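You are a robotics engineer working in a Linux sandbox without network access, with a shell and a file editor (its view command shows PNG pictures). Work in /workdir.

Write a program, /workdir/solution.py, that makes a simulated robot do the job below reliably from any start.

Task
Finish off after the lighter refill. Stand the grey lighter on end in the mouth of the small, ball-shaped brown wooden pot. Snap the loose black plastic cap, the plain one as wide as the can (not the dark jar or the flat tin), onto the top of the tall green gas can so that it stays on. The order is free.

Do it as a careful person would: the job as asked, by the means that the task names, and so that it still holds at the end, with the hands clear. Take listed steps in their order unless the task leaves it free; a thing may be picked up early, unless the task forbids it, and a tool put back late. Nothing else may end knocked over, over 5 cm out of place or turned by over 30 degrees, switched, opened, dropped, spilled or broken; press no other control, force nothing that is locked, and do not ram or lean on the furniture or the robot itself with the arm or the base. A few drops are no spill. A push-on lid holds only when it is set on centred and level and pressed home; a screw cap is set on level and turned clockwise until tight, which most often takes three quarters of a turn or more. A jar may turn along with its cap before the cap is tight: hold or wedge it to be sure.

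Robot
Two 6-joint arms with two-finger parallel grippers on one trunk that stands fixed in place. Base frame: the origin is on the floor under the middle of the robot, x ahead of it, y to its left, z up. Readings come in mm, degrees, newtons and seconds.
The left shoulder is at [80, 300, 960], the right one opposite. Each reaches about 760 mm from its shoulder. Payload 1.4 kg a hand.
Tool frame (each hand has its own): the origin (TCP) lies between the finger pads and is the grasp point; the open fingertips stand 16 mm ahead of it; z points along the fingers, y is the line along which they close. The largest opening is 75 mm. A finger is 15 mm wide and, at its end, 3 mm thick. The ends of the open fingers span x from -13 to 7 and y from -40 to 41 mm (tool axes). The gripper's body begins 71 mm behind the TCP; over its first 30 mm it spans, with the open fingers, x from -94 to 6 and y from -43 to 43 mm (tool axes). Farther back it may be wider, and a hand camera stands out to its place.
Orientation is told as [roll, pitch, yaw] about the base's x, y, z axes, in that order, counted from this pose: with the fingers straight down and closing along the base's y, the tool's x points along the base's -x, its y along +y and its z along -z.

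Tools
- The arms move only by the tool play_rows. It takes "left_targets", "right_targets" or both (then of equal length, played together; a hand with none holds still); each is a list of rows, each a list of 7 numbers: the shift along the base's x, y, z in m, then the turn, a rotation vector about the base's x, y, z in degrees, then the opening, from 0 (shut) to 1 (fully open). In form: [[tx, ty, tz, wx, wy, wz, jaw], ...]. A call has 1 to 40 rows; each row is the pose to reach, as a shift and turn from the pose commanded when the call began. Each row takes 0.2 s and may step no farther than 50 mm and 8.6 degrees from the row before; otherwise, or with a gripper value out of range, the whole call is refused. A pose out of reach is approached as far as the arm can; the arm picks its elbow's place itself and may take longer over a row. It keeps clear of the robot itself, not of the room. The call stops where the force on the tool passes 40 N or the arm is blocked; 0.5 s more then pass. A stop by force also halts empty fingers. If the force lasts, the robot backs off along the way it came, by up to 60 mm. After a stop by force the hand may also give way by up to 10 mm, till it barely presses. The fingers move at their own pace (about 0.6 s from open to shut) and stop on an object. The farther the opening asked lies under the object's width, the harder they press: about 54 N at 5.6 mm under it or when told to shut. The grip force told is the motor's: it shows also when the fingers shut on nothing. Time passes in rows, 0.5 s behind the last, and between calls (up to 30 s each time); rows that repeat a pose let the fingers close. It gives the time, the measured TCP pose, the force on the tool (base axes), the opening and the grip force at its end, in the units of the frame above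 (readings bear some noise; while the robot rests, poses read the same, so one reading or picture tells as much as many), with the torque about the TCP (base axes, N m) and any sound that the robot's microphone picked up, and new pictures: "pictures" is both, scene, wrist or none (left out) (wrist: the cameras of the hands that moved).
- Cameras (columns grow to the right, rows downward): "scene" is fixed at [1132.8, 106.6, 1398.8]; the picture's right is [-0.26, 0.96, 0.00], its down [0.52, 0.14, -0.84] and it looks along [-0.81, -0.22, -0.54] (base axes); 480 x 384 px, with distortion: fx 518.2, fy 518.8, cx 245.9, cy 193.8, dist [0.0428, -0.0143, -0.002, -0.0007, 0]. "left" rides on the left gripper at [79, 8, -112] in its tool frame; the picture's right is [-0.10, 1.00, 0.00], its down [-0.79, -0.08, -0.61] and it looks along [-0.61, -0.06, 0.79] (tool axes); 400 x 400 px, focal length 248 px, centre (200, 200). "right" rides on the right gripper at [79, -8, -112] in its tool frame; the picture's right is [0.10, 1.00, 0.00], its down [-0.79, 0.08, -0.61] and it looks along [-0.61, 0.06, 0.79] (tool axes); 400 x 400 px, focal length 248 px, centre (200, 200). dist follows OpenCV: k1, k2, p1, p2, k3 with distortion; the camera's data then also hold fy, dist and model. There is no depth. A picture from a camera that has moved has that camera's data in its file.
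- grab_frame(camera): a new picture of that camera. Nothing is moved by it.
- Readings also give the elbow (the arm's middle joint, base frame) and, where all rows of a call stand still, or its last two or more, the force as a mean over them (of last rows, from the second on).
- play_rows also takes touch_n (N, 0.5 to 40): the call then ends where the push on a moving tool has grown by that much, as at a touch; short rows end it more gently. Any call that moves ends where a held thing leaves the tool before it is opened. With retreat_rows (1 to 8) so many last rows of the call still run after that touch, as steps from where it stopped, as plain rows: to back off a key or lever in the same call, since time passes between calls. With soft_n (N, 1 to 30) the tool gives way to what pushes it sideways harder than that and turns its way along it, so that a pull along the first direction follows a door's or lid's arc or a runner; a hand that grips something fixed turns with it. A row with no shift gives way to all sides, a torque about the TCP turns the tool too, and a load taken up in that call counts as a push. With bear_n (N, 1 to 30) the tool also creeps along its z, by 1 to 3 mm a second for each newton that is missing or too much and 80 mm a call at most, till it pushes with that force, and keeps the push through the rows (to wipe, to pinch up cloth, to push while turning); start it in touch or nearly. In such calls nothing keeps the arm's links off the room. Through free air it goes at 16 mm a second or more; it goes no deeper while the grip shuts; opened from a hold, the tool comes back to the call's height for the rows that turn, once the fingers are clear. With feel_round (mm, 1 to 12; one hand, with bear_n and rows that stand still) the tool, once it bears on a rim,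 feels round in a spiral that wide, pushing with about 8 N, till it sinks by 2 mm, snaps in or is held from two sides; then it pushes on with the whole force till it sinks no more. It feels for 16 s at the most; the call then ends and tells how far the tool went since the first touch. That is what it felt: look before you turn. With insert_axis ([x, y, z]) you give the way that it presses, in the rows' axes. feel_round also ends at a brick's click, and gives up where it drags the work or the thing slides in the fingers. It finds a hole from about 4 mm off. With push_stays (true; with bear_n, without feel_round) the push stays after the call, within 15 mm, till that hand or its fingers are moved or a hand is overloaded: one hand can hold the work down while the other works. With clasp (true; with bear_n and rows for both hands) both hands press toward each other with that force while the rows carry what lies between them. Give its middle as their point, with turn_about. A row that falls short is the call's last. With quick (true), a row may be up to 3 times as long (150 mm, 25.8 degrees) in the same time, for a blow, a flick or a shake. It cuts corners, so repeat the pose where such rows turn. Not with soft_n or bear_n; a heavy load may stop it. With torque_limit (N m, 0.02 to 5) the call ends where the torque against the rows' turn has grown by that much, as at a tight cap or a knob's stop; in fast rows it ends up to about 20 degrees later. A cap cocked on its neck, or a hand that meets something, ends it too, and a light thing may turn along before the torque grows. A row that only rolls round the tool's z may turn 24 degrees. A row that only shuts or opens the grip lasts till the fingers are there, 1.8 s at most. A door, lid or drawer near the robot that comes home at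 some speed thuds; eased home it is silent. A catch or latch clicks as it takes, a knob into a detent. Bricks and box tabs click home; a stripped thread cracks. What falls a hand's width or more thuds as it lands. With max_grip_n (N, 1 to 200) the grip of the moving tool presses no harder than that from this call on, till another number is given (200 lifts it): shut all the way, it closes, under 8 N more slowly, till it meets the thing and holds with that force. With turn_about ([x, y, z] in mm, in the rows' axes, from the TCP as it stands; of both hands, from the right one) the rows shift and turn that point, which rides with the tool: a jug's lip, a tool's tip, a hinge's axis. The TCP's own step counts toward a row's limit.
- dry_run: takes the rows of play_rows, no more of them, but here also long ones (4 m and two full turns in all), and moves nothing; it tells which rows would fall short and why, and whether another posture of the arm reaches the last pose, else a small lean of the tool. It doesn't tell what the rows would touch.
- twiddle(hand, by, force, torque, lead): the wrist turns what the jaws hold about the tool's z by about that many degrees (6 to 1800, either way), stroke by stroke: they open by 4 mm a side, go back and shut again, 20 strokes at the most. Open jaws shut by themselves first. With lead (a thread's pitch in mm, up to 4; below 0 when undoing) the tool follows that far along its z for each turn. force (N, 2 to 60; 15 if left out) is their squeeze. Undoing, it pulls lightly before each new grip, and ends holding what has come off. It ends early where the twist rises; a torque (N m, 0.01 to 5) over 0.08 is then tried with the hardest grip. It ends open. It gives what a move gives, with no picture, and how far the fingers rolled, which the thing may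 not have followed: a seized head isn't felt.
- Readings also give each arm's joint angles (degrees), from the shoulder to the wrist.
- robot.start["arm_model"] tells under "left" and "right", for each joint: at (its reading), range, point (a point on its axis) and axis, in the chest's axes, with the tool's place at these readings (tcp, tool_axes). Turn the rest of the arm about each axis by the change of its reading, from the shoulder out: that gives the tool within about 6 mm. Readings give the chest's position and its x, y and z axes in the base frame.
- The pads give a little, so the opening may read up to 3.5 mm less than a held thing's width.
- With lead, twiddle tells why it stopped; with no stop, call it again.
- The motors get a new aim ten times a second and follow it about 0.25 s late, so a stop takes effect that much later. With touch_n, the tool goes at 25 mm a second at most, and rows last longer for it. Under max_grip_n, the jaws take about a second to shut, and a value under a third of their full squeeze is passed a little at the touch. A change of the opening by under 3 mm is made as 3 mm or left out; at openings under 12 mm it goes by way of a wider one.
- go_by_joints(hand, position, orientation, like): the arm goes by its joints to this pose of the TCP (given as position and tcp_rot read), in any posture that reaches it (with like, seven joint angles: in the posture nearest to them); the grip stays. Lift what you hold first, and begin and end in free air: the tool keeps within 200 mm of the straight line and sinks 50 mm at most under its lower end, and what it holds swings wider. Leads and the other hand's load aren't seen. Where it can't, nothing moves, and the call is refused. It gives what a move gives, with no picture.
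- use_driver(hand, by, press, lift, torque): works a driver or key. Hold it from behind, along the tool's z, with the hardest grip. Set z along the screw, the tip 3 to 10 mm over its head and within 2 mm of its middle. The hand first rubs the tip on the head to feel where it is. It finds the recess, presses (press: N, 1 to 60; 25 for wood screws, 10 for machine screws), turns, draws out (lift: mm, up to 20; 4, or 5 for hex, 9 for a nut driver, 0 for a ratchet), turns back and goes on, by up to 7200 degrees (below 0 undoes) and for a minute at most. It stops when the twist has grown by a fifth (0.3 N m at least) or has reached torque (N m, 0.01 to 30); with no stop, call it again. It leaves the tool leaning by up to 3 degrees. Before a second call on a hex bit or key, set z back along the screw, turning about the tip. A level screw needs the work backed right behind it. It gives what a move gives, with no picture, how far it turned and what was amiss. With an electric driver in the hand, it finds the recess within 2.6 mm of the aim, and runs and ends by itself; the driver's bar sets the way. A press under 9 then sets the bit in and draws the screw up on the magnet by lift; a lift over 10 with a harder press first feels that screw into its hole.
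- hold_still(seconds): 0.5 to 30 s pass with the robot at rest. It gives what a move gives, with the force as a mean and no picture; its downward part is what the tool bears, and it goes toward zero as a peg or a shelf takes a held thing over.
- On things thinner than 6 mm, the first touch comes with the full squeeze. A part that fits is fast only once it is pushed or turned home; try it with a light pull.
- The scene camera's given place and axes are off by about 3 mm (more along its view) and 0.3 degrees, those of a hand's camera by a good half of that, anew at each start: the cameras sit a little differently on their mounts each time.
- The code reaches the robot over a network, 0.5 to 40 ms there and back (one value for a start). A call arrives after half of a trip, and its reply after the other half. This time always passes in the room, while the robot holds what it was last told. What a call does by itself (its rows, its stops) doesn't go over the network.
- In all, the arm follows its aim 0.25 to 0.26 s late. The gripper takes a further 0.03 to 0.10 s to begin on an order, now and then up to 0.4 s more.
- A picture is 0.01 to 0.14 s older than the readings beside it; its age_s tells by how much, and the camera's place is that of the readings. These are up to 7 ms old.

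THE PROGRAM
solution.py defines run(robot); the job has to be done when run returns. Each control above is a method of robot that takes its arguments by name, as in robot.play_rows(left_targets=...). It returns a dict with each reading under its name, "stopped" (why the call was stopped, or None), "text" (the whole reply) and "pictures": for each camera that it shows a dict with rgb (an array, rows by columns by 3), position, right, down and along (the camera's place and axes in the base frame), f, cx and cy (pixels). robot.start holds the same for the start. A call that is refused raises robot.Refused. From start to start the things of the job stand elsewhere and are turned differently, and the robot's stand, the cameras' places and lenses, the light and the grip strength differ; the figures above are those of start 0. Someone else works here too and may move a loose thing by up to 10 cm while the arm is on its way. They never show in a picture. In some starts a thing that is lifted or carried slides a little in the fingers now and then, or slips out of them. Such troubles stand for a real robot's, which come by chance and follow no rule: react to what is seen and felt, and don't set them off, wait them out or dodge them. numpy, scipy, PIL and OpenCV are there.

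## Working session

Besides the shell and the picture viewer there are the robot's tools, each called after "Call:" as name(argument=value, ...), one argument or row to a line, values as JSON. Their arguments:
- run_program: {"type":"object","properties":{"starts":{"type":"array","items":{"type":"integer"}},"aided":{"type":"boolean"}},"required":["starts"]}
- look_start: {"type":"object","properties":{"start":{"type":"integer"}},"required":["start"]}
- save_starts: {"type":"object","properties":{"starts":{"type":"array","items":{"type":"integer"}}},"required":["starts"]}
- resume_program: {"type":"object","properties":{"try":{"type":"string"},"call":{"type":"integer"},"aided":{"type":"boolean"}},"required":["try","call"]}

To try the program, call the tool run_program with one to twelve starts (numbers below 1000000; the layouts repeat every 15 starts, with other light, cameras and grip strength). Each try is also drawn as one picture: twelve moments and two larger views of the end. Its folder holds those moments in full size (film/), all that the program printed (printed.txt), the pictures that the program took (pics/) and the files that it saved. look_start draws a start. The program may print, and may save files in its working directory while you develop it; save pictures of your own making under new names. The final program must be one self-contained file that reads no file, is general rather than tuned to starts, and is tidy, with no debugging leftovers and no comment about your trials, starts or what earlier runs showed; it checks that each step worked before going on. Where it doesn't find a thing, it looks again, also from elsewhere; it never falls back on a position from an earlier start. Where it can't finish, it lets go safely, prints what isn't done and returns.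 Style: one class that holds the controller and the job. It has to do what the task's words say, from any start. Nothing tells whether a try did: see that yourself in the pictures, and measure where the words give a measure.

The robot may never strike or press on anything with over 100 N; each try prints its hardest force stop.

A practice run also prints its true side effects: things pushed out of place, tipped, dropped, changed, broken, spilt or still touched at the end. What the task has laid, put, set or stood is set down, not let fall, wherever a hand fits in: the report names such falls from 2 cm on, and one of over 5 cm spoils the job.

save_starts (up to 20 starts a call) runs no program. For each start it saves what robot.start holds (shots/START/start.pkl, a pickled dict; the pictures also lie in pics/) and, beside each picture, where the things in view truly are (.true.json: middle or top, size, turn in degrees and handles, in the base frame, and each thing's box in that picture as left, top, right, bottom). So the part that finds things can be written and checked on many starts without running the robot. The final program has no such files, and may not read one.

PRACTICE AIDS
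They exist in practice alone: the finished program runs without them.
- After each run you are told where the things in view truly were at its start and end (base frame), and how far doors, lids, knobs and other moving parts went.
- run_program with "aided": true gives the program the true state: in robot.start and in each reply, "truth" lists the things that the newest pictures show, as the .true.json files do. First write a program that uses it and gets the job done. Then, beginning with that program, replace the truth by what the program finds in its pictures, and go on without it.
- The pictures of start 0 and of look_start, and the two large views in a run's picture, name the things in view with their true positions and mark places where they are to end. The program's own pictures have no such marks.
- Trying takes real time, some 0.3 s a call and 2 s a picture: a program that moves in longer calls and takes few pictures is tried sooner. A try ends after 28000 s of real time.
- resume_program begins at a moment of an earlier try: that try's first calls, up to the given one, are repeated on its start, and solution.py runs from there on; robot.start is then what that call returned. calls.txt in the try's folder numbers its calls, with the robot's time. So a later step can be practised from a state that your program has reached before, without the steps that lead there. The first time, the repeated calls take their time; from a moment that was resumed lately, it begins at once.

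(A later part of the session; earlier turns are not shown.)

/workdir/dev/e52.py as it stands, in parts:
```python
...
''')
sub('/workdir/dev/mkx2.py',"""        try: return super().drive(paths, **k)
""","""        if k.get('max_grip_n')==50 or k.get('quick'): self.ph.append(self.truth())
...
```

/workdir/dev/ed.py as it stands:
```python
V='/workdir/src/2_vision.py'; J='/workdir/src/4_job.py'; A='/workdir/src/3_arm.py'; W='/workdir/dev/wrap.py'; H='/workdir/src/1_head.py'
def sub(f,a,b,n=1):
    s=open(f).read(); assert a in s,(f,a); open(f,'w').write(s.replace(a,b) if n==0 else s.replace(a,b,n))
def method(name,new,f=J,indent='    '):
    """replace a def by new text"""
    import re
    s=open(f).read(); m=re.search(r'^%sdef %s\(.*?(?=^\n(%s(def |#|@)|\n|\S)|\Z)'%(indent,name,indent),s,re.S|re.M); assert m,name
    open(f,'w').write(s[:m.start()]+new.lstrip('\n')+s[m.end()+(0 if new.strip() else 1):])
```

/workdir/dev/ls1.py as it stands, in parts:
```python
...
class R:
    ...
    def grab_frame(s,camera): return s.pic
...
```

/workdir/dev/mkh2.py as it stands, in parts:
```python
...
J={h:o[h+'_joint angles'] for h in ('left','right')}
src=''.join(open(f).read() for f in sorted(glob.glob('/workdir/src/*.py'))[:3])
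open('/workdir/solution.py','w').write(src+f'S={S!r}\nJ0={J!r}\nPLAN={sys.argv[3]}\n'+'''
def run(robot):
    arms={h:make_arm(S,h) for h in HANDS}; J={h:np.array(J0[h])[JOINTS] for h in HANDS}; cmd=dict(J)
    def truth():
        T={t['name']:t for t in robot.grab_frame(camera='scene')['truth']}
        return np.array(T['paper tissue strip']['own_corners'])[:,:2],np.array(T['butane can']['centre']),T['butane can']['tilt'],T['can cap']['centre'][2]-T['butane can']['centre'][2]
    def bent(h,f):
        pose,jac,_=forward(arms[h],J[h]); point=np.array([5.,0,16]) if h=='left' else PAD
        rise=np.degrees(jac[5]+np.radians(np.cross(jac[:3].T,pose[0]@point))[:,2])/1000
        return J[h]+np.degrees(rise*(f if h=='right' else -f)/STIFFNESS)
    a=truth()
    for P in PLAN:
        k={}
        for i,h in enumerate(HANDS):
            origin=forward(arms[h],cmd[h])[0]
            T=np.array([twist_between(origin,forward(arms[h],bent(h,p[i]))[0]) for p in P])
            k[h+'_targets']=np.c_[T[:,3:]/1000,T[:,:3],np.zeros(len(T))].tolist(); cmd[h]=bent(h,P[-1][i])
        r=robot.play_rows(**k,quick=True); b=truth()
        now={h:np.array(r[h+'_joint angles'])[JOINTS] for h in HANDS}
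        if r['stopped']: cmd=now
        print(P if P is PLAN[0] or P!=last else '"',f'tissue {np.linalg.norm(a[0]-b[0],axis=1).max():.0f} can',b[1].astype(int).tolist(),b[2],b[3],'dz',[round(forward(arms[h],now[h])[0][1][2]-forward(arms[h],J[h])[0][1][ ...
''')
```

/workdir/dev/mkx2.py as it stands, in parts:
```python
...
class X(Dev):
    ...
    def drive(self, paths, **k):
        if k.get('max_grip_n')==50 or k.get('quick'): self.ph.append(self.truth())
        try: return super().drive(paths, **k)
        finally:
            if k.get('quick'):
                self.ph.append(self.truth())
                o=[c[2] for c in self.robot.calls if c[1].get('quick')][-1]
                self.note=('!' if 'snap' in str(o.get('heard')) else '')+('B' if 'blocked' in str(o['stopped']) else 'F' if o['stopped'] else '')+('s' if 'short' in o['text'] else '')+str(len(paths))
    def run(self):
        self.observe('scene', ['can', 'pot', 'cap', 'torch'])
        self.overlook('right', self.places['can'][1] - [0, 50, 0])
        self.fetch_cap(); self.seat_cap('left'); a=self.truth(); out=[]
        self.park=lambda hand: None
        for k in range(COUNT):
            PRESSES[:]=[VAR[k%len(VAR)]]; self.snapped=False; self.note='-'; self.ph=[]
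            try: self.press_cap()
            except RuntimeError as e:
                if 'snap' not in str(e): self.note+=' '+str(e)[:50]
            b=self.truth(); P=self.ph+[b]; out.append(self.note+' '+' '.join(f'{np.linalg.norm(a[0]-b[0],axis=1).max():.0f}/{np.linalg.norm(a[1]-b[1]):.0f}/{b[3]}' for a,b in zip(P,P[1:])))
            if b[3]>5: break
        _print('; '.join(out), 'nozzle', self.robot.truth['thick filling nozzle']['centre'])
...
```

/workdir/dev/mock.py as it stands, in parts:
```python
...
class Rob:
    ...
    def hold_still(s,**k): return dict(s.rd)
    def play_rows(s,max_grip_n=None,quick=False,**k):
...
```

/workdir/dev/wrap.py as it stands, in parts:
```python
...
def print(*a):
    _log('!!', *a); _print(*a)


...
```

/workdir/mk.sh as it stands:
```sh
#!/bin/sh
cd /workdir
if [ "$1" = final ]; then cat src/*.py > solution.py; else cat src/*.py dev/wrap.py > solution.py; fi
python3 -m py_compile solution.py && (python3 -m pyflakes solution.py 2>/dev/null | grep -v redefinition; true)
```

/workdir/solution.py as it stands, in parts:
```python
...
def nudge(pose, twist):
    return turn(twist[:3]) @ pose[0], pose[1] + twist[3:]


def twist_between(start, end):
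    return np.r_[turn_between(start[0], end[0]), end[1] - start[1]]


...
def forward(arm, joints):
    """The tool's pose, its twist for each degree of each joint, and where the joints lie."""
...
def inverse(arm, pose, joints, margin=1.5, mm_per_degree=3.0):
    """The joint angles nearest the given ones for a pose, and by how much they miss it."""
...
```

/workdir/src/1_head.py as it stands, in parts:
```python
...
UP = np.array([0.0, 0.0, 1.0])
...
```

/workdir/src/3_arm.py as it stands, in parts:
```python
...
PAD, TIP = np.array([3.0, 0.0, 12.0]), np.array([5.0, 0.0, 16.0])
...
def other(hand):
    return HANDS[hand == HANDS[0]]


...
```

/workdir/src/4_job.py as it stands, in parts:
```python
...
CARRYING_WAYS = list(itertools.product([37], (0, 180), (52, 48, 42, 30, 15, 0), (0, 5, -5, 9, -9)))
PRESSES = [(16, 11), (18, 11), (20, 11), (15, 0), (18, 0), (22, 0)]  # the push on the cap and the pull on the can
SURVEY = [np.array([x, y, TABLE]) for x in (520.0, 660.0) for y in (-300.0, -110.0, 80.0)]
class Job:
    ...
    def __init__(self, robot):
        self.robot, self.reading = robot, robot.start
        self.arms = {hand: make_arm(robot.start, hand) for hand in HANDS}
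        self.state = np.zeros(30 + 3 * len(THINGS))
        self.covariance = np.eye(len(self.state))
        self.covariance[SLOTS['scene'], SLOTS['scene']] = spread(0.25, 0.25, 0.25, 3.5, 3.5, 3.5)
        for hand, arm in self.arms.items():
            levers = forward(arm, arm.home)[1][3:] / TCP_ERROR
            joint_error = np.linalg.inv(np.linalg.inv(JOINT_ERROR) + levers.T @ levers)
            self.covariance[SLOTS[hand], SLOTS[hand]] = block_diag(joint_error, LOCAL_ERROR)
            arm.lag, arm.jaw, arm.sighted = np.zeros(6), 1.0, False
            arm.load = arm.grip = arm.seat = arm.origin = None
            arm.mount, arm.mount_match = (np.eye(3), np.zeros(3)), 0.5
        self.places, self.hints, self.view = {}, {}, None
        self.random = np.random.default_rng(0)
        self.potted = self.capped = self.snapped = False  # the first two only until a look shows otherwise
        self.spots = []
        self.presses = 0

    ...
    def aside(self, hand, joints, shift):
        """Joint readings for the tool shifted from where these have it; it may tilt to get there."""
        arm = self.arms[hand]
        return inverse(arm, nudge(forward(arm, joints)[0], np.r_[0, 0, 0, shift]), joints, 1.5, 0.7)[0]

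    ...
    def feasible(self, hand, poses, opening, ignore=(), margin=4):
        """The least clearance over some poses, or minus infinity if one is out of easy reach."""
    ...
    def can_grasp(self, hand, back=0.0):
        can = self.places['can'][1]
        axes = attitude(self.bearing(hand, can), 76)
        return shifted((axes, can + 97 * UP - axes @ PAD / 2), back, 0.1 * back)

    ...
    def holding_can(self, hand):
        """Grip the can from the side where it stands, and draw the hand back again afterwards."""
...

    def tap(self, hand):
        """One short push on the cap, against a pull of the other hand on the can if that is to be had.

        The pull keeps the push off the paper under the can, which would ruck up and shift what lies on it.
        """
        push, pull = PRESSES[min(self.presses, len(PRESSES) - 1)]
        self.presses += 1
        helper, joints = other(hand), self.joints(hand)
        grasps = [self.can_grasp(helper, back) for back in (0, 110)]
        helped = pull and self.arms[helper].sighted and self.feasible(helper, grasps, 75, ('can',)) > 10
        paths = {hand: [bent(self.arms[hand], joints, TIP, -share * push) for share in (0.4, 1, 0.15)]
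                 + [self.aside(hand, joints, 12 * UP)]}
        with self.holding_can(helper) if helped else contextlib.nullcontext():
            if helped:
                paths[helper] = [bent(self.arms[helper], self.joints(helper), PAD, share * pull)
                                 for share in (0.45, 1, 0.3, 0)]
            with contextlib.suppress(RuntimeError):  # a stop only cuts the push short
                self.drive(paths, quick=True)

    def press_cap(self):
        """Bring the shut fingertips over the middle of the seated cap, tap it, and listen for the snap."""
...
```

```bash
cd /workdir; cp -r src keep/src_054; grep -n "max_grip_n': 50" runs/054_start882178/log.txt runs/054_start534937/log.txt | awk '{print $1}' | sed -n '1p;7p'; python3 - <<'EOF'
import re
s=open('/workdir/dev/mkh2.py').read()
s=s.replace("print(P if P is PLAN[0] or P!=last else '\"',","print(max(P,key=lambda p:p[1]),")
s=s.replace("r['stopped'] or '',r.get('heard') or '','SHORT' if 'short' in r['text'] else ''","(r['stopped'] or '')[11:50],r.get('heard') or ''")
open('/workdir/dev/mkh2.py','w').write(s)
EOF
N=$(grep "max_grip_n': 50" runs/054_start882178/log.txt | head -1 | sed 's/#\([0-9]*\).*/\1/'); echo $N
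python3 dev/mkh2.py 054_start882178 $N "[[(-2,2),(-2,2),(L-2,R),(0,4),(-2,3),(-2,2.2),(-2,1.5),(-2,.7),(-2,0),(-2,0)] for L,R in [(4,7),(6,8),(7,9),(8,10),(10,10),(10,10),(12,10),(12,10),(8,10),(8,10),(8,10),(8,10)]]"
```

```text
runs/054_start882178/log.txt:77:#48
runs/054_start534937/log.txt:87:#57
48
```

Call:
resume_program(
  try="054_start882178",
  call=48,
  aided=true,
)

```text
start 882178: the program ran to its end; ended at 109 s after 25 calls; force stops 0; side effects: butane can is still touched; picture: runs/055_start882178/film.png
truly, at the start (base frame, mm): pocket lighter middle [528.0, 95.0, 768.0], turned -85.0 degrees; small wooden pot middle [636.0, -224.0, 784.0], turned 173.0 degrees; butane can middle [549.0, 163.0, 857.0], turned -75.0 degrees; square file middle [483.0, 317.0, 763.0], turned -65.0 degrees; steel micro spatula middle [515.0, 205.0, 762.0], turned 6.0 degrees; mechanical pencil middle [549.0, 269.0, 764.0], turned -48.0 degrees; stubby screwdriver middle [612.0, 271.0, 770.0], turned 14.0 degrees; thick filling nozzle middle [500.0, 128.0, 767.0], turned 0.0 degrees; ballpoint pen middle [616.0, 265.0, 765.0], turned -94.0 degrees; splitter lead middle [630.0, 192.0, 764.0]; paper tissue strip middle [530.0, 76.0, 761.0], its own corners [[477.0, -93.0, 760.0], [573.0, -93.0, 760.0], [595.0, 245.0, 771.0], [491.0, 229.0, 763.0]], 100% lying open; splitter socket middle [602.0, 147.0, 765.0], turned 82.0 degrees; clipper lever middle [654.0, 341.0, 767.0], turned to -0.0 degrees (shut 0.0, open 360.0); nail clipper middle [655.0, 343.0, 765.0], turned -109.0 degrees; splitter lead middle [638.0, 188.0, 764.0]; splitter socket middle [615.0, 145.0, 765.0], turned 88.0 degrees
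truly, at the end (base frame, mm): pocket lighter middle [528.0, 95.0, 768.0], turned -85.0 degrees; small wooden pot middle [636.0, -224.0, 784.0], turned 173.0 degrees; butane can middle [546.0, 167.0, 857.0], turned -74.0 degrees; can cap middle [546.0, 166.0, 960.0], turned 11.0 degrees; steel micro spatula middle [515.0, 205.0, 762.0], turned 6.0 degrees; thick filling nozzle middle [500.0, 128.0, 767.0], turned -1.0 degrees; splitter socket middle [602.0, 147.0, 765.0], turned 82.0 degrees; splitter socket middle [615.0, 145.0, 765.0], turned 88.0 degrees; paper tissue strip middle [530.0, 76.0, 761.0], its own corners [[477.0, -93.0, 760.0], [573.0, -93.0, 760.0], [595.0, 245.0, 772.0], [490.0, 229.0, 763.0]], 100% lying open; splitter lead middle [630.0, 192.0, 764.0]; thin gold ring middle [633.0, 168.0, 762.0], turned 19.0 degrees; splitter lead middle [638.0, 188.0, 764.0]; mechanical pencil middle [549.0, 269.0, 764.0], turned -48.0 degrees; gold cluster ring middle [649.0, 158.0, 763.0], turned 53.0 degrees; stubby screwdriver middle [612.0, 271.0, 770.0], turned 14.0 degrees; wrapped plaster middle [619.0, 90.0, 760.0], its own corners [[596.0, 49.0, 760.0], [661.0, 109.0, 760.0], [661.0, 109.0, 760.0], [581.0, 73.0, 761.0]], 100% lying open
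truly, parts that move: clipper lever turns from 0 (shut) to 360 (open) degrees: -0 at the start, -0 to -0 on the way, -0 at the end; ring box lid turns from 0 (shut) to 100 (open) degrees: -0 at the start, -0 to -0 on the way, -0 at the end
(2, 7) tissue 1 can [548, 164, 857] 0 103.0 dz [7, 0]  
(4, 8) tissue 0 can [548, 165, 857] 0 103.0 dz [14, 1]  snap
(5, 9) tissue 1 can [547, 165, 857] 1 103.0 dz [8, 1]  
(6, 10) tissue 1 can [548, 166, 857] 1 103.0 dz [11, 1]  
(8, 10) tissue 0 can [547, 167, 857] 1 103.0 dz [16, 1]  
(8, 10) tissue 0 can [546, 167, 857] 0 103.0 dz [12, 0]  
(10, 10) tissue 0 can [546, 166, 857] 0 103.0 dz [13, 0]  
(10, 10) tissue 1 can [546, 167, 857] 1 103.0 dz [4, 1]  
(6, 10) tissue 1 can [546, 167, 857] 1 103.0 dz [8, 0]  
(6, 10) tissue 0 can [546, 167, 857] 0 103.0 dz [12, 1]  
(6, 10) tissue 0 can [546, 167, 857] 1 103.0 dz [11, 1]  
(6, 10) tissue 0 can [546, 167, 857] 1 103.0 dz [6, 1]
```

```bash
cd /workdir; python3 dev/mkh2.py 054_start882178 48 "[[(-2,2),(-2,2),(L-2,R),(0,4),(-2,3),(-2,2.2),(-2,1.5),(-2,.7),(-2,0),(-2,0)] for L,R in [(8,9)]]"; python3 - <<'EOF'
s=open('/workdir/solution.py').read()
s=s.replace("    a=truth()\n","""    def go(h,q,n=1):
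        o=forward(arms[h],cmd[h])[0]; T=np.array([twist_between(o,forward(arms[h],cmd[h]+(q-cmd[h])*(i+1)/n)[0]) for i in range(n)]); T=np.r_[T,T[-1:]]
        cmd[h]=q; return robot.play_rows(**{h+'_targets':np.c_[T[:,3:]/1000,T[:,:3],np.zeros(len(T))].tolist()})
    def up(h,q,z): return inverse(arms[h],nudge(forward(arms[h],q)[0],np.r_[0,0,0,0,0,z]),q,1.5,.7)[0]
    def depth(tag):
        go('left',up('left',J['left'],60),5); D=[]
        for f in np.linspace(2.8,5,12): go('right',bent('right',f)); b=truth(); D.append((b[1][2],b[3]))
        print(tag,np.mean(D,0)[1].round(2),np.array(D)[::3,0]); go('right',J['right'],8); go('left',J['left'],8)
    depth('loose')
    a=truth()
""")
s+="""    depth('snapped')
    go('left',J['left']+[35,-15,0,0,0,0],14); q=up('right',bent('right',3),130); go('right',q,12); go('right',q+[0,0,0,0,0,110],22); robot.hold_still(seconds=2)
    for i in range(3): robot.play_rows(right_targets=[[0,0,.03,0,0,0,0],[0,0,-.02,0,0,0,0],[0,0,0,0,0,0,0]],quick=True)
    T={t['name']:t for t in robot.grab_frame(camera='scene')['truth']}; print([(T[n]['centre'],T[n]['tilt']) for n in ('butane can','can cap')])
    go('right',q,22); go('right',J['right'],25); print(truth()[1:])
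"""
open('/workdir/solution.py','w').write(s)
EOF
```

```text
(no output)
```

Call:
resume_program(
  try="054_start882178",
  call=48,
  aided=true,
)

```text
start 882178: the program ran to its end; ended at 139 s after 68 calls; force stops 0; side effects: butane can tipped; butane can was pushed out of place; nozzle was pushed out of place; butane can is still touched; nozzle is still touched; tissue strip is still touched; picture: runs/056_start882178/film.png
truly, at the start (base frame, mm): pocket lighter middle [528.0, 95.0, 768.0], turned -85.0 degrees; small wooden pot middle [636.0, -224.0, 784.0], turned 173.0 degrees; butane can middle [549.0, 163.0, 857.0], turned -75.0 degrees; square file middle [483.0, 317.0, 763.0], turned -65.0 degrees; steel micro spatula middle [515.0, 205.0, 762.0], turned 6.0 degrees; mechanical pencil middle [549.0, 269.0, 764.0], turned -48.0 degrees; stubby screwdriver middle [612.0, 271.0, 770.0], turned 14.0 degrees; thick filling nozzle middle [500.0, 128.0, 767.0], turned 0.0 degrees; ballpoint pen middle [616.0, 265.0, 765.0], turned -94.0 degrees; splitter lead middle [630.0, 192.0, 764.0]; paper tissue strip middle [530.0, 76.0, 761.0], its own corners [[477.0, -93.0, 760.0], [573.0, -93.0, 760.0], [595.0, 245.0, 771.0], [491.0, 229.0, 763.0]], 100% lying open; splitter socket middle [602.0, 147.0, 765.0], turned 82.0 degrees; clipper lever middle [654.0, 341.0, 767.0], turned to -0.0 degrees (shut 0.0, open 360.0); nail clipper middle [655.0, 343.0, 765.0], turned -109.0 degrees; splitter lead middle [638.0, 188.0, 764.0]; splitter socket middle [615.0, 145.0, 765.0], turned 88.0 degrees
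truly, at the end (base frame, mm): pocket lighter middle [531.0, 108.0, 768.0], turned -99.0 degrees; small wooden pot middle [636.0, -224.0, 784.0], turned 173.0 degrees; butane can middle [592.0, 159.0, 838.0], turned -152.0 degrees; splitter socket middle [602.0, 147.0, 765.0], turned 82.0 degrees; splitter socket middle [615.0, 145.0, 765.0], turned 88.0 degrees; thin gold ring middle [633.0, 168.0, 762.0], turned 19.0 degrees; splitter lead middle [630.0, 192.0, 764.0]; splitter lead middle [638.0, 188.0, 764.0]; spark wheel middle [568.0, 100.0, 768.0], turned to 0.0 degrees (shut 0.0, open 360.0); gold cluster ring middle [649.0, 158.0, 763.0], turned 53.0 degrees; can cap middle [510.0, 212.0, 811.0], turned 66.0 degrees; gold signet ring middle [668.0, 159.0, 763.0], turned -91.0 degrees; wrapped plaster middle [619.0, 90.0, 760.0], its own corners [[596.0, 50.0, 760.0], [661.0, 109.0, 760.0], [661.0, 109.0, 760.0], [581.0, 73.0, 761.0]], 100% lying open; paper tissue strip middle [522.0, 89.0, 763.0], its own corners [[438.0, -60.0, 758.0], [532.0, -81.0, 760.0], [613.0, 237.0, 775.0], [508.0, 237.0, 761.0]], 98% lying open; silver sapphire ring middle [693.0, 154.0, 764.0], turned -157.0 degrees; stubby screwdriver middle [612.0, 271.0, 770.0], turned 14.0 degrees
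truly, parts that move: clipper lever turns from 0 (shut) to 360 (open) degrees: -0 at the start, -0 to -0 on the way, -0 at the end; spark wheel turns from 0 (shut) to 360 (open) degrees: 0 at the start, 0 to 0 on the way, 0 at the end
loose 102.92 [861. 864. 867. 872.]
(6, 9) tissue 0 can [548, 166, 857] 0 102.0 dz [9, 2]  snap
snapped 101.58 [861. 863. 867. 872.]
[([549.0, 170.0, 910.0], 2), ([553.0, 170.0, 1012.0], 2)]
(array([592., 159., 838.]), 106, -27.0)
```

```bash
cd /workdir; python3 - <<'EOF'
s=open('/workdir/solution.py').read()
s=s.replace("for L,R in [(8,9)]]","for L,R in [(4,7),(6,8)]]").replace("    depth('loose')\n","")
s=s.replace("go('right',q+[0,0,0,0,0,110],22)","go('right',q+[0,0,0,0,0,-112],22)").replace("up('right',bent('right',3),130)","up('right',bent('right',3),200)").replace("go('right',q,12)","go('right',q,16)")
s=s.replace("    go('right',q,22); go('right',J['right'],25); print(truth()[1:])\n","")
open('/workdir/solution.py','w').write(s)
EOF
```

```text
(no output)
```

Call:
resume_program(
  try="054_start882178",
  call=48,
  aided=true,
)

```text
start 882178: the program ran to its end; ended at 118 s after 40 calls; force stops 0; side effects: butane can tipped; butane can was pushed out of place; butane can is still touched; picture: runs/057_start882178/film.png
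truly, at the start (base frame, mm): pocket lighter middle [528.0, 95.0, 768.0], turned -85.0 degrees; small wooden pot middle [636.0, -224.0, 784.0], turned 173.0 degrees; butane can middle [549.0, 163.0, 857.0], turned -75.0 degrees; square file middle [483.0, 317.0, 763.0], turned -65.0 degrees; steel micro spatula middle [515.0, 205.0, 762.0], turned 6.0 degrees; mechanical pencil middle [549.0, 269.0, 764.0], turned -48.0 degrees; stubby screwdriver middle [612.0, 271.0, 770.0], turned 14.0 degrees; thick filling nozzle middle [500.0, 128.0, 767.0], turned 0.0 degrees; ballpoint pen middle [616.0, 265.0, 765.0], turned -94.0 degrees; splitter lead middle [630.0, 192.0, 764.0]; paper tissue strip middle [530.0, 76.0, 761.0], its own corners [[477.0, -93.0, 760.0], [573.0, -93.0, 760.0], [595.0, 245.0, 771.0], [491.0, 229.0, 763.0]], 100% lying open; splitter socket middle [602.0, 147.0, 765.0], turned 82.0 degrees; clipper lever middle [654.0, 341.0, 767.0], turned to -0.0 degrees (shut 0.0, open 360.0); nail clipper middle [655.0, 343.0, 765.0], turned -109.0 degrees; splitter lead middle [638.0, 188.0, 764.0]; splitter socket middle [615.0, 145.0, 765.0], turned 88.0 degrees
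truly, at the end (base frame, mm): pocket lighter middle [528.0, 95.0, 768.0], turned -85.0 degrees; small wooden pot middle [636.0, -224.0, 784.0], turned 173.0 degrees; butane can middle [596.0, 149.0, 968.0], turned -179.0 degrees; can cap middle [517.0, 206.0, 935.0], turned 61.0 degrees; torch tail cap middle [715.0, 67.0, 872.0], turned -90.0 degrees; splitter socket middle [602.0, 147.0, 765.0], turned 82.0 degrees; splitter socket middle [615.0, 145.0, 765.0], turned 88.0 degrees; thin gold ring middle [633.0, 168.0, 762.0], turned 19.0 degrees; splitter lead middle [630.0, 192.0, 764.0]; splitter lead middle [638.0, 188.0, 764.0]; gold cluster ring middle [649.0, 158.0, 763.0], turned 53.0 degrees; gold signet ring middle [668.0, 159.0, 763.0], turned -91.0 degrees; wrapped plaster middle [619.0, 90.0, 760.0], its own corners [[596.0, 49.0, 760.0], [661.0, 109.0, 760.0], [661.0, 109.0, 760.0], [581.0, 73.0, 761.0]], 100% lying open; upper ear cup middle [731.0, 200.0, 807.0], turned to -0.0 degrees (shut 0.0, open 60.0); silver sapphire ring middle [693.0, 154.0, 764.0], turned -157.0 degrees; steel micro spatula middle [515.0, 205.0, 762.0], turned 6.0 degrees
truly, parts that move: clipper lever turns from 0 (shut) to 360 (open) degrees: -0 at the start, -0 to -0 on the way, -0 at the end; upper ear cup turns from 0 (shut) to 60 (open) degrees: -0 at the start, -0 to -0 on the way, -0 at the end
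(2, 7) tissue 1 can [548, 164, 857] 0 103.0 dz [6, 0]  snap
(4, 8) tissue 0 can [548, 164, 857] 0 103.0 dz [7, 0]  
snapped 103.08 [861. 863. 867. 858.]
[([596.0, 149.0, 968.0], 109), ([517.0, 206.0, 935.0], 109)]
```

```bash
cd /workdir/dev; cat > e53.py <<'EOF'
from ed import *
sub(J,"PRESSES = [(16, 11), (18, 11), (20, 11), (15, 0), (18, 0), (22, 0)]  # the push on the cap and the pull on the can",
 "TAPS = [(0, 6, 8), (0, 9, 9), (0, 12, 10), (6, 15, 0), (7, 18, 0), (9, 22, 0)]  # first push, main push, pull on the can")
sub(J,"self.presses = 0","self.taps = 0")
method('tap','''
    def tap(self, hand):
        """One short push on the cap, which the other hand meets by lifting the can if it is able to.

        That keeps the push off the paper under the can, which would ruck up and shift what lies on it.
        """
        first, push, pull = TAPS[min(self.taps, len(TAPS) - 1)]
        self.taps += 1
        helper, joints = other(hand), self.joints(hand)
        grasps = [self.can_grasp(helper, back) for back in (0, 110)]
        helped = pull and self.arms[helper].sighted and self.feasible(helper, grasps, 75, ('can',)) > 10
        paths = {hand: [bent(self.arms[hand], joints, TIP, -force) for force in (0, first, push, 0)]
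                 + [self.aside(hand, joints, 12 * UP)] * 6}
        with self.holding_can(helper) if helped else contextlib.nullcontext():
            if helped:
                paths[helper] = [bent(self.arms[helper], self.joints(helper), PAD, force)
                                 for force in (1.2, 1.2, pull, *np.linspace(4.5, 0, 7))]
            with contextlib.suppress(RuntimeError):  # a stop only cuts the push short
                self.drive(paths, quick=True)
''')
sub('/workdir/dev/mkx2.py',"PRESSES[:]","TAPS[:]")
EOF
python3 e53.py; OMP_NUM_THREADS=1 python3 mock.py 15 1 | cut -c1-200; awk 'length>120' ../src/*.py; python3 mkx2.py 5 "(0,6,8)"
```

```text
(no output)
```

Call:
run_program(
  starts=[450015,534937,995307],
  aided=true,
)

```text
start 450015: the program ran to its end; ended at 225 s after 154 calls; force stops 0; side effects: none; picture: runs/058_start450015/film.png
truly, at the start (base frame, mm): pocket lighter middle [528.0, 45.0, 768.0], turned -85.0 degrees; small wooden pot middle [569.0, -249.0, 784.0], turned 132.0 degrees; butane can middle [549.0, 113.0, 857.0], turned -75.0 degrees; square file middle [483.0, 267.0, 763.0], turned -65.0 degrees; mechanical pencil middle [549.0, 219.0, 764.0], turned -48.0 degrees; steel micro spatula middle [515.0, 155.0, 762.0], turned 6.0 degrees; stubby screwdriver middle [612.0, 221.0, 770.0], turned 14.0 degrees; ballpoint pen middle [616.0, 215.0, 765.0], turned -94.0 degrees; thick filling nozzle middle [500.0, 78.0, 767.0], turned 0.0 degrees; clipper lever middle [654.0, 291.0, 767.0], turned to -0.0 degrees (shut 0.0, open 360.0); nail clipper middle [655.0, 293.0, 765.0], turned -109.0 degrees; chewing gum pack middle [667.0, 234.0, 764.0], turned -39.0 degrees; paper tissue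 strip middle [530.0, 26.0, 761.0], its own corners [[477.0, -143.0, 760.0], [573.0, -143.0, 760.0], [595.0, 195.0, 771.0], [491.0, 179.0, 763.0]], 100% lying open; splitter socket middle [615.0, 95.0, 765.0], turned 88.0 degrees; splitter plug middle [679.0, 174.0, 765.0], turned 34.0 degrees; smoked box lid middle [732.0, 311.0, 863.0], turned to -0.0 degrees (shut 0.0, open 110.0)
truly, at the end (base frame, mm): pocket lighter middle [528.0, 45.0, 768.0], turned -85.0 degrees; small wooden pot middle [569.0, -249.0, 784.0], turned 132.0 degrees; butane can middle [545.0, 125.0, 857.0], turned -74.0 degrees; can cap middle [545.0, 125.0, 960.0], turned 9.0 degrees; thick filling nozzle middle [500.0, 78.0, 767.0], turned 0.0 degrees; paper tissue strip middle [530.0, 25.0, 763.0], its own corners [[477.0, -143.0, 760.0], [573.0, -143.0, 760.0], [589.0, 184.0, 797.0], [493.0, 178.0, 771.0]], 100% lying open; push pin middle [538.0, 4.0, 765.0], turned 75.0 degrees; gas lever middle [562.0, 39.0, 768.0], slid to -0.0 (shut 0.0, open 3.0); steel micro spatula middle [515.0, 157.0, 762.0], turned 8.0 degrees; splitter socket middle [602.0, 97.0, 765.0], turned 82.0 degrees; splitter socket middle [615.0, 95.0, 765.0], turned 88.0 degrees; wrapped plaster middle [619.0, 40.0, 760.0], its own corners [[596.0, -1.0, 760.0], [661.0, 59.0, 760.0], [661.0, 59.0, 760.0], [581.0, 23.0, 761.0]], 100% lying open; thin gold ring middle [633.0, 118.0, 762.0], turned 19.0 degrees; mechanical pencil middle [549.0, 219.0, 764.0], turned -48.0 degrees; splitter lead middle [630.0, 142.0, 764.0]; splitter lead middle [638.0, 138.0, 764.0]
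truly, parts that move: clipper lever turns from 0 (shut) to 360 (open) degrees: -0 at the start, -0 to -0 on the way, -0 at the end; smoked box lid turns from 0 (shut) to 110 (open) degrees: -0 at the start, -0 to -0 on the way, -0 at the end; valve stem slides from 0 (shut) to 2 (open) mm: -0 at the start, -0 to -0 on the way, -0 at the end; torch button slides from 0 (shut) to 2 (open) mm: -0 at the start, -0 to -0 on the way, -0 at the end; gas lever slides from 0 (shut) to 3 (open) mm: -0 at the start, -0 to -0 on the way, -0 at the end
2 0/0/0 0/1/0 0/0/0; !2 0/0/0 0/2/0 0/1/0; 2 0/0/0 0/1/0 1/1/0; 2 0/1/0 4/4/0 0/1/0; 2 0/1/0 7/1/0 1/1/0 nozzle [500.0, 78.0, 767.0]
t 224.4 calls 154 pics 51 cpu 23

start 534937: the program ran to its end; ended at 225 s after 155 calls; force stops 0; side effects: none; picture: runs/058_start534937/film.png
truly, at the start (base frame, mm): pocket lighter middle [478.0, 45.0, 768.0], turned -85.0 degrees; small wooden pot middle [647.0, -277.0, 784.0], turned -46.0 degrees; butane can middle [499.0, 113.0, 857.0], turned -75.0 degrees; square file middle [433.0, 267.0, 763.0], turned -65.0 degrees; mechanical pencil middle [499.0, 219.0, 764.0], turned -48.0 degrees; steel micro spatula middle [465.0, 155.0, 762.0], turned 6.0 degrees; stubby screwdriver middle [562.0, 221.0, 770.0], turned 14.0 degrees; ballpoint pen middle [566.0, 215.0, 765.0], turned -94.0 degrees; clipper lever middle [604.0, 291.0, 767.0], turned to -0.0 degrees (shut 0.0, open 360.0); nail clipper middle [605.0, 293.0, 765.0], turned -109.0 degrees; brass spacer middle [618.0, 331.0, 764.0], turned 16.0 degrees; thick filling nozzle middle [450.0, 78.0, 767.0], turned 0.0 degrees; chewing gum pack middle [617.0, 234.0, 764.0], turned -39.0 degrees; splitter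 lead middle [580.0, 142.0, 764.0]; splitter lead middle [588.0, 138.0, 764.0]; splitter socket middle [552.0, 97.0, 765.0], turned 82.0 degrees
truly, at the end (base frame, mm): pocket lighter middle [478.0, 45.0, 768.0], turned -85.0 degrees; small wooden pot middle [647.0, -277.0, 784.0], turned -46.0 degrees; butane can middle [511.0, 120.0, 857.0], turned -78.0 degrees; can cap middle [511.0, 120.0, 960.0], turned 7.0 degrees; thick filling nozzle middle [450.0, 79.0, 767.0], turned -2.0 degrees; paper tissue strip middle [480.0, 26.0, 762.0], its own corners [[427.0, -143.0, 760.0], [522.0, -143.0, 760.0], [545.0, 194.0, 775.0], [441.0, 180.0, 763.0]], 100% lying open; push pin middle [488.0, 4.0, 765.0], turned 76.0 degrees; steel micro spatula middle [465.0, 155.0, 762.0], turned 6.0 degrees; splitter socket middle [552.0, 97.0, 765.0], turned 82.0 degrees; wrapped plaster middle [569.0, 40.0, 760.0], its own corners [[546.0, -1.0, 760.0], [611.0, 59.0, 760.0], [611.0, 59.0, 760.0], [531.0, 23.0, 761.0]], 100% lying open; splitter socket middle [565.0, 95.0, 765.0], turned 88.0 degrees; thin gold ring middle [583.0, 118.0, 762.0], turned 19.0 degrees; splitter lead middle [580.0, 142.0, 764.0]; splitter lead middle [588.0, 138.0, 764.0]; mechanical pencil middle [499.0, 219.0, 764.0], turned -48.0 degrees; gold cluster ring middle [599.0, 108.0, 763.0], turned 53.0 degrees
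truly, parts that move: clipper lever turns from 0 (shut) to 360 (open) degrees: -0 at the start, -0 to -0 on the way, -0 at the end; valve stem slides from 0 (shut) to 2 (open) mm: -0 at the start, -0 to -0 on the way, -0 at the end; torch button slides from 0 (shut) to 2 (open) mm: -0 at the start, -0 to -0 on the way, -0 at the end
2 1/1/0 1/4/1 1/1/0; !2 0/1/0 0/1/0 0/0/0; 2 0/0/0 0/1/0 0/1/0; 2 1/1/0 0/1/1 0/1/1; 2 1/0/1 1/1/1 1/3/0 nozzle [450.0, 78.0, 767.0]
t 224.4 calls 155 pics 51 cpu 22

start 995307: the program ran to its end; ended at 227 s after 157 calls; force stops 0; side effects: none; picture: runs/058_start995307/film.png
truly, at the start (base frame, mm): pocket lighter middle [478.0, 45.0, 768.0], turned -85.0 degrees; small wooden pot middle [710.0, -154.0, 784.0], turned 13.0 degrees; butane can middle [499.0, 113.0, 857.0], turned -75.0 degrees; square file middle [433.0, 267.0, 763.0], turned -65.0 degrees; mechanical pencil middle [499.0, 219.0, 764.0], turned -48.0 degrees; steel micro spatula middle [465.0, 155.0, 762.0], turned 6.0 degrees; stubby screwdriver middle [562.0, 221.0, 770.0], turned 14.0 degrees; ballpoint pen middle [566.0, 215.0, 765.0], turned -94.0 degrees; clipper lever middle [604.0, 291.0, 767.0], turned to -0.0 degrees (shut 0.0, open 360.0); nail clipper middle [605.0, 293.0, 765.0], turned -109.0 degrees; brass spacer middle [618.0, 331.0, 764.0], turned 16.0 degrees; thick filling nozzle middle [450.0, 78.0, 767.0], turned 0.0 degrees; chewing gum pack middle [617.0, 234.0, 764.0], turned -39.0 degrees; splitter lead middle [580.0, 142.0, 764.0]; splitter lead middle [588.0, 138.0, 764.0]; splitter socket middle [552.0, 97.0, 765.0], turned 82.0 degrees
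truly, at the end (base frame, mm): pocket lighter middle [478.0, 45.0, 768.0], turned -85.0 degrees; small wooden pot middle [710.0, -154.0, 784.0], turned 13.0 degrees; butane can middle [508.0, 114.0, 857.0], turned -78.0 degrees; can cap middle [508.0, 114.0, 959.0], turned 19.0 degrees; thick filling nozzle middle [450.0, 78.0, 767.0], turned -1.0 degrees; paper tissue strip middle [480.0, 26.0, 761.0], its own corners [[426.0, -143.0, 760.0], [522.0, -143.0, 760.0], [546.0, 195.0, 771.0], [441.0, 180.0, 762.0]], 100% lying open; push pin middle [488.0, 4.0, 765.0], turned 76.0 degrees; steel micro spatula middle [465.0, 155.0, 762.0], turned 6.0 degrees; splitter socket middle [552.0, 97.0, 765.0], turned 82.0 degrees; wrapped plaster middle [569.0, 40.0, 760.0], its own corners [[546.0, -1.0, 760.0], [611.0, 59.0, 760.0], [611.0, 59.0, 760.0], [531.0, 23.0, 761.0]], 100% lying open; splitter socket middle [565.0, 95.0, 765.0], turned 88.0 degrees; thin gold ring middle [583.0, 118.0, 762.0], turned 19.0 degrees; splitter lead middle [580.0, 142.0, 764.0]; splitter lead middle [588.0, 138.0, 764.0]; gold cluster ring middle [599.0, 108.0, 763.0], turned 53.0 degrees; mechanical pencil middle [499.0, 219.0, 764.0], turned -48.0 degrees
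truly, parts that move: clipper lever turns from 0 (shut) to 360 (open) degrees: -0 at the start, -0 to -0 on the way, -0 at the end; valve stem slides from 0 (shut) to 2 (open) mm: -0 at the start, -0 to -0 on the way, -0 at the end; torch button slides from 0 (shut) to 2 (open) mm: -0 at the start, -0 to -0 on the way, -0 at the end; gas lever slides from 0 (shut) to 3 (open) mm: -0 at the start, -0 to -0 on the way, -0 at the end
!2 0/0/0 1/0/0 0/0/0; 2 1/1/1 1/5/1 1/0/0; 2 0/0/0 1/2/0 0/1/0; 2 0/1/0 1/5/2 0/0/2; 2 1/0/2 1/2/2 1/2/0 nozzle [450.0, 78.0, 767.0]
t 226.3 calls 157 pics 52 cpu 24
```

```bash
cd /workdir/dev; python3 - <<'EOF'
from ed import *
sub(J,"TAPS = [(0, 6, 8), (0, 9, 9), (0, 12, 10), (6, 15, 0), (7, 18, 0), (9, 22, 0)]  # first push, main push, pull on the can",
"TAPS = [(0, 10, 10), (0, 12, 11), (0, 14, 11), (6, 15, 0), (7, 18, 0), (9, 22, 0)]  # first push, main push, pull")
EOF
OMP_NUM_THREADS=1 python3 mock.py 15 3 | cut -c1-200; cd ..; ./mk.sh; cp -r src keep/src_059; python3 -c "
import random; random.seed(59)
print([random.randrange(50000,66000)*15+l for l in (12,5,14,2,13,0,10,4)])"
```

```text
[805107, 770795, 979214, 909872, 982438, 862920, 755590, 783469]
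```

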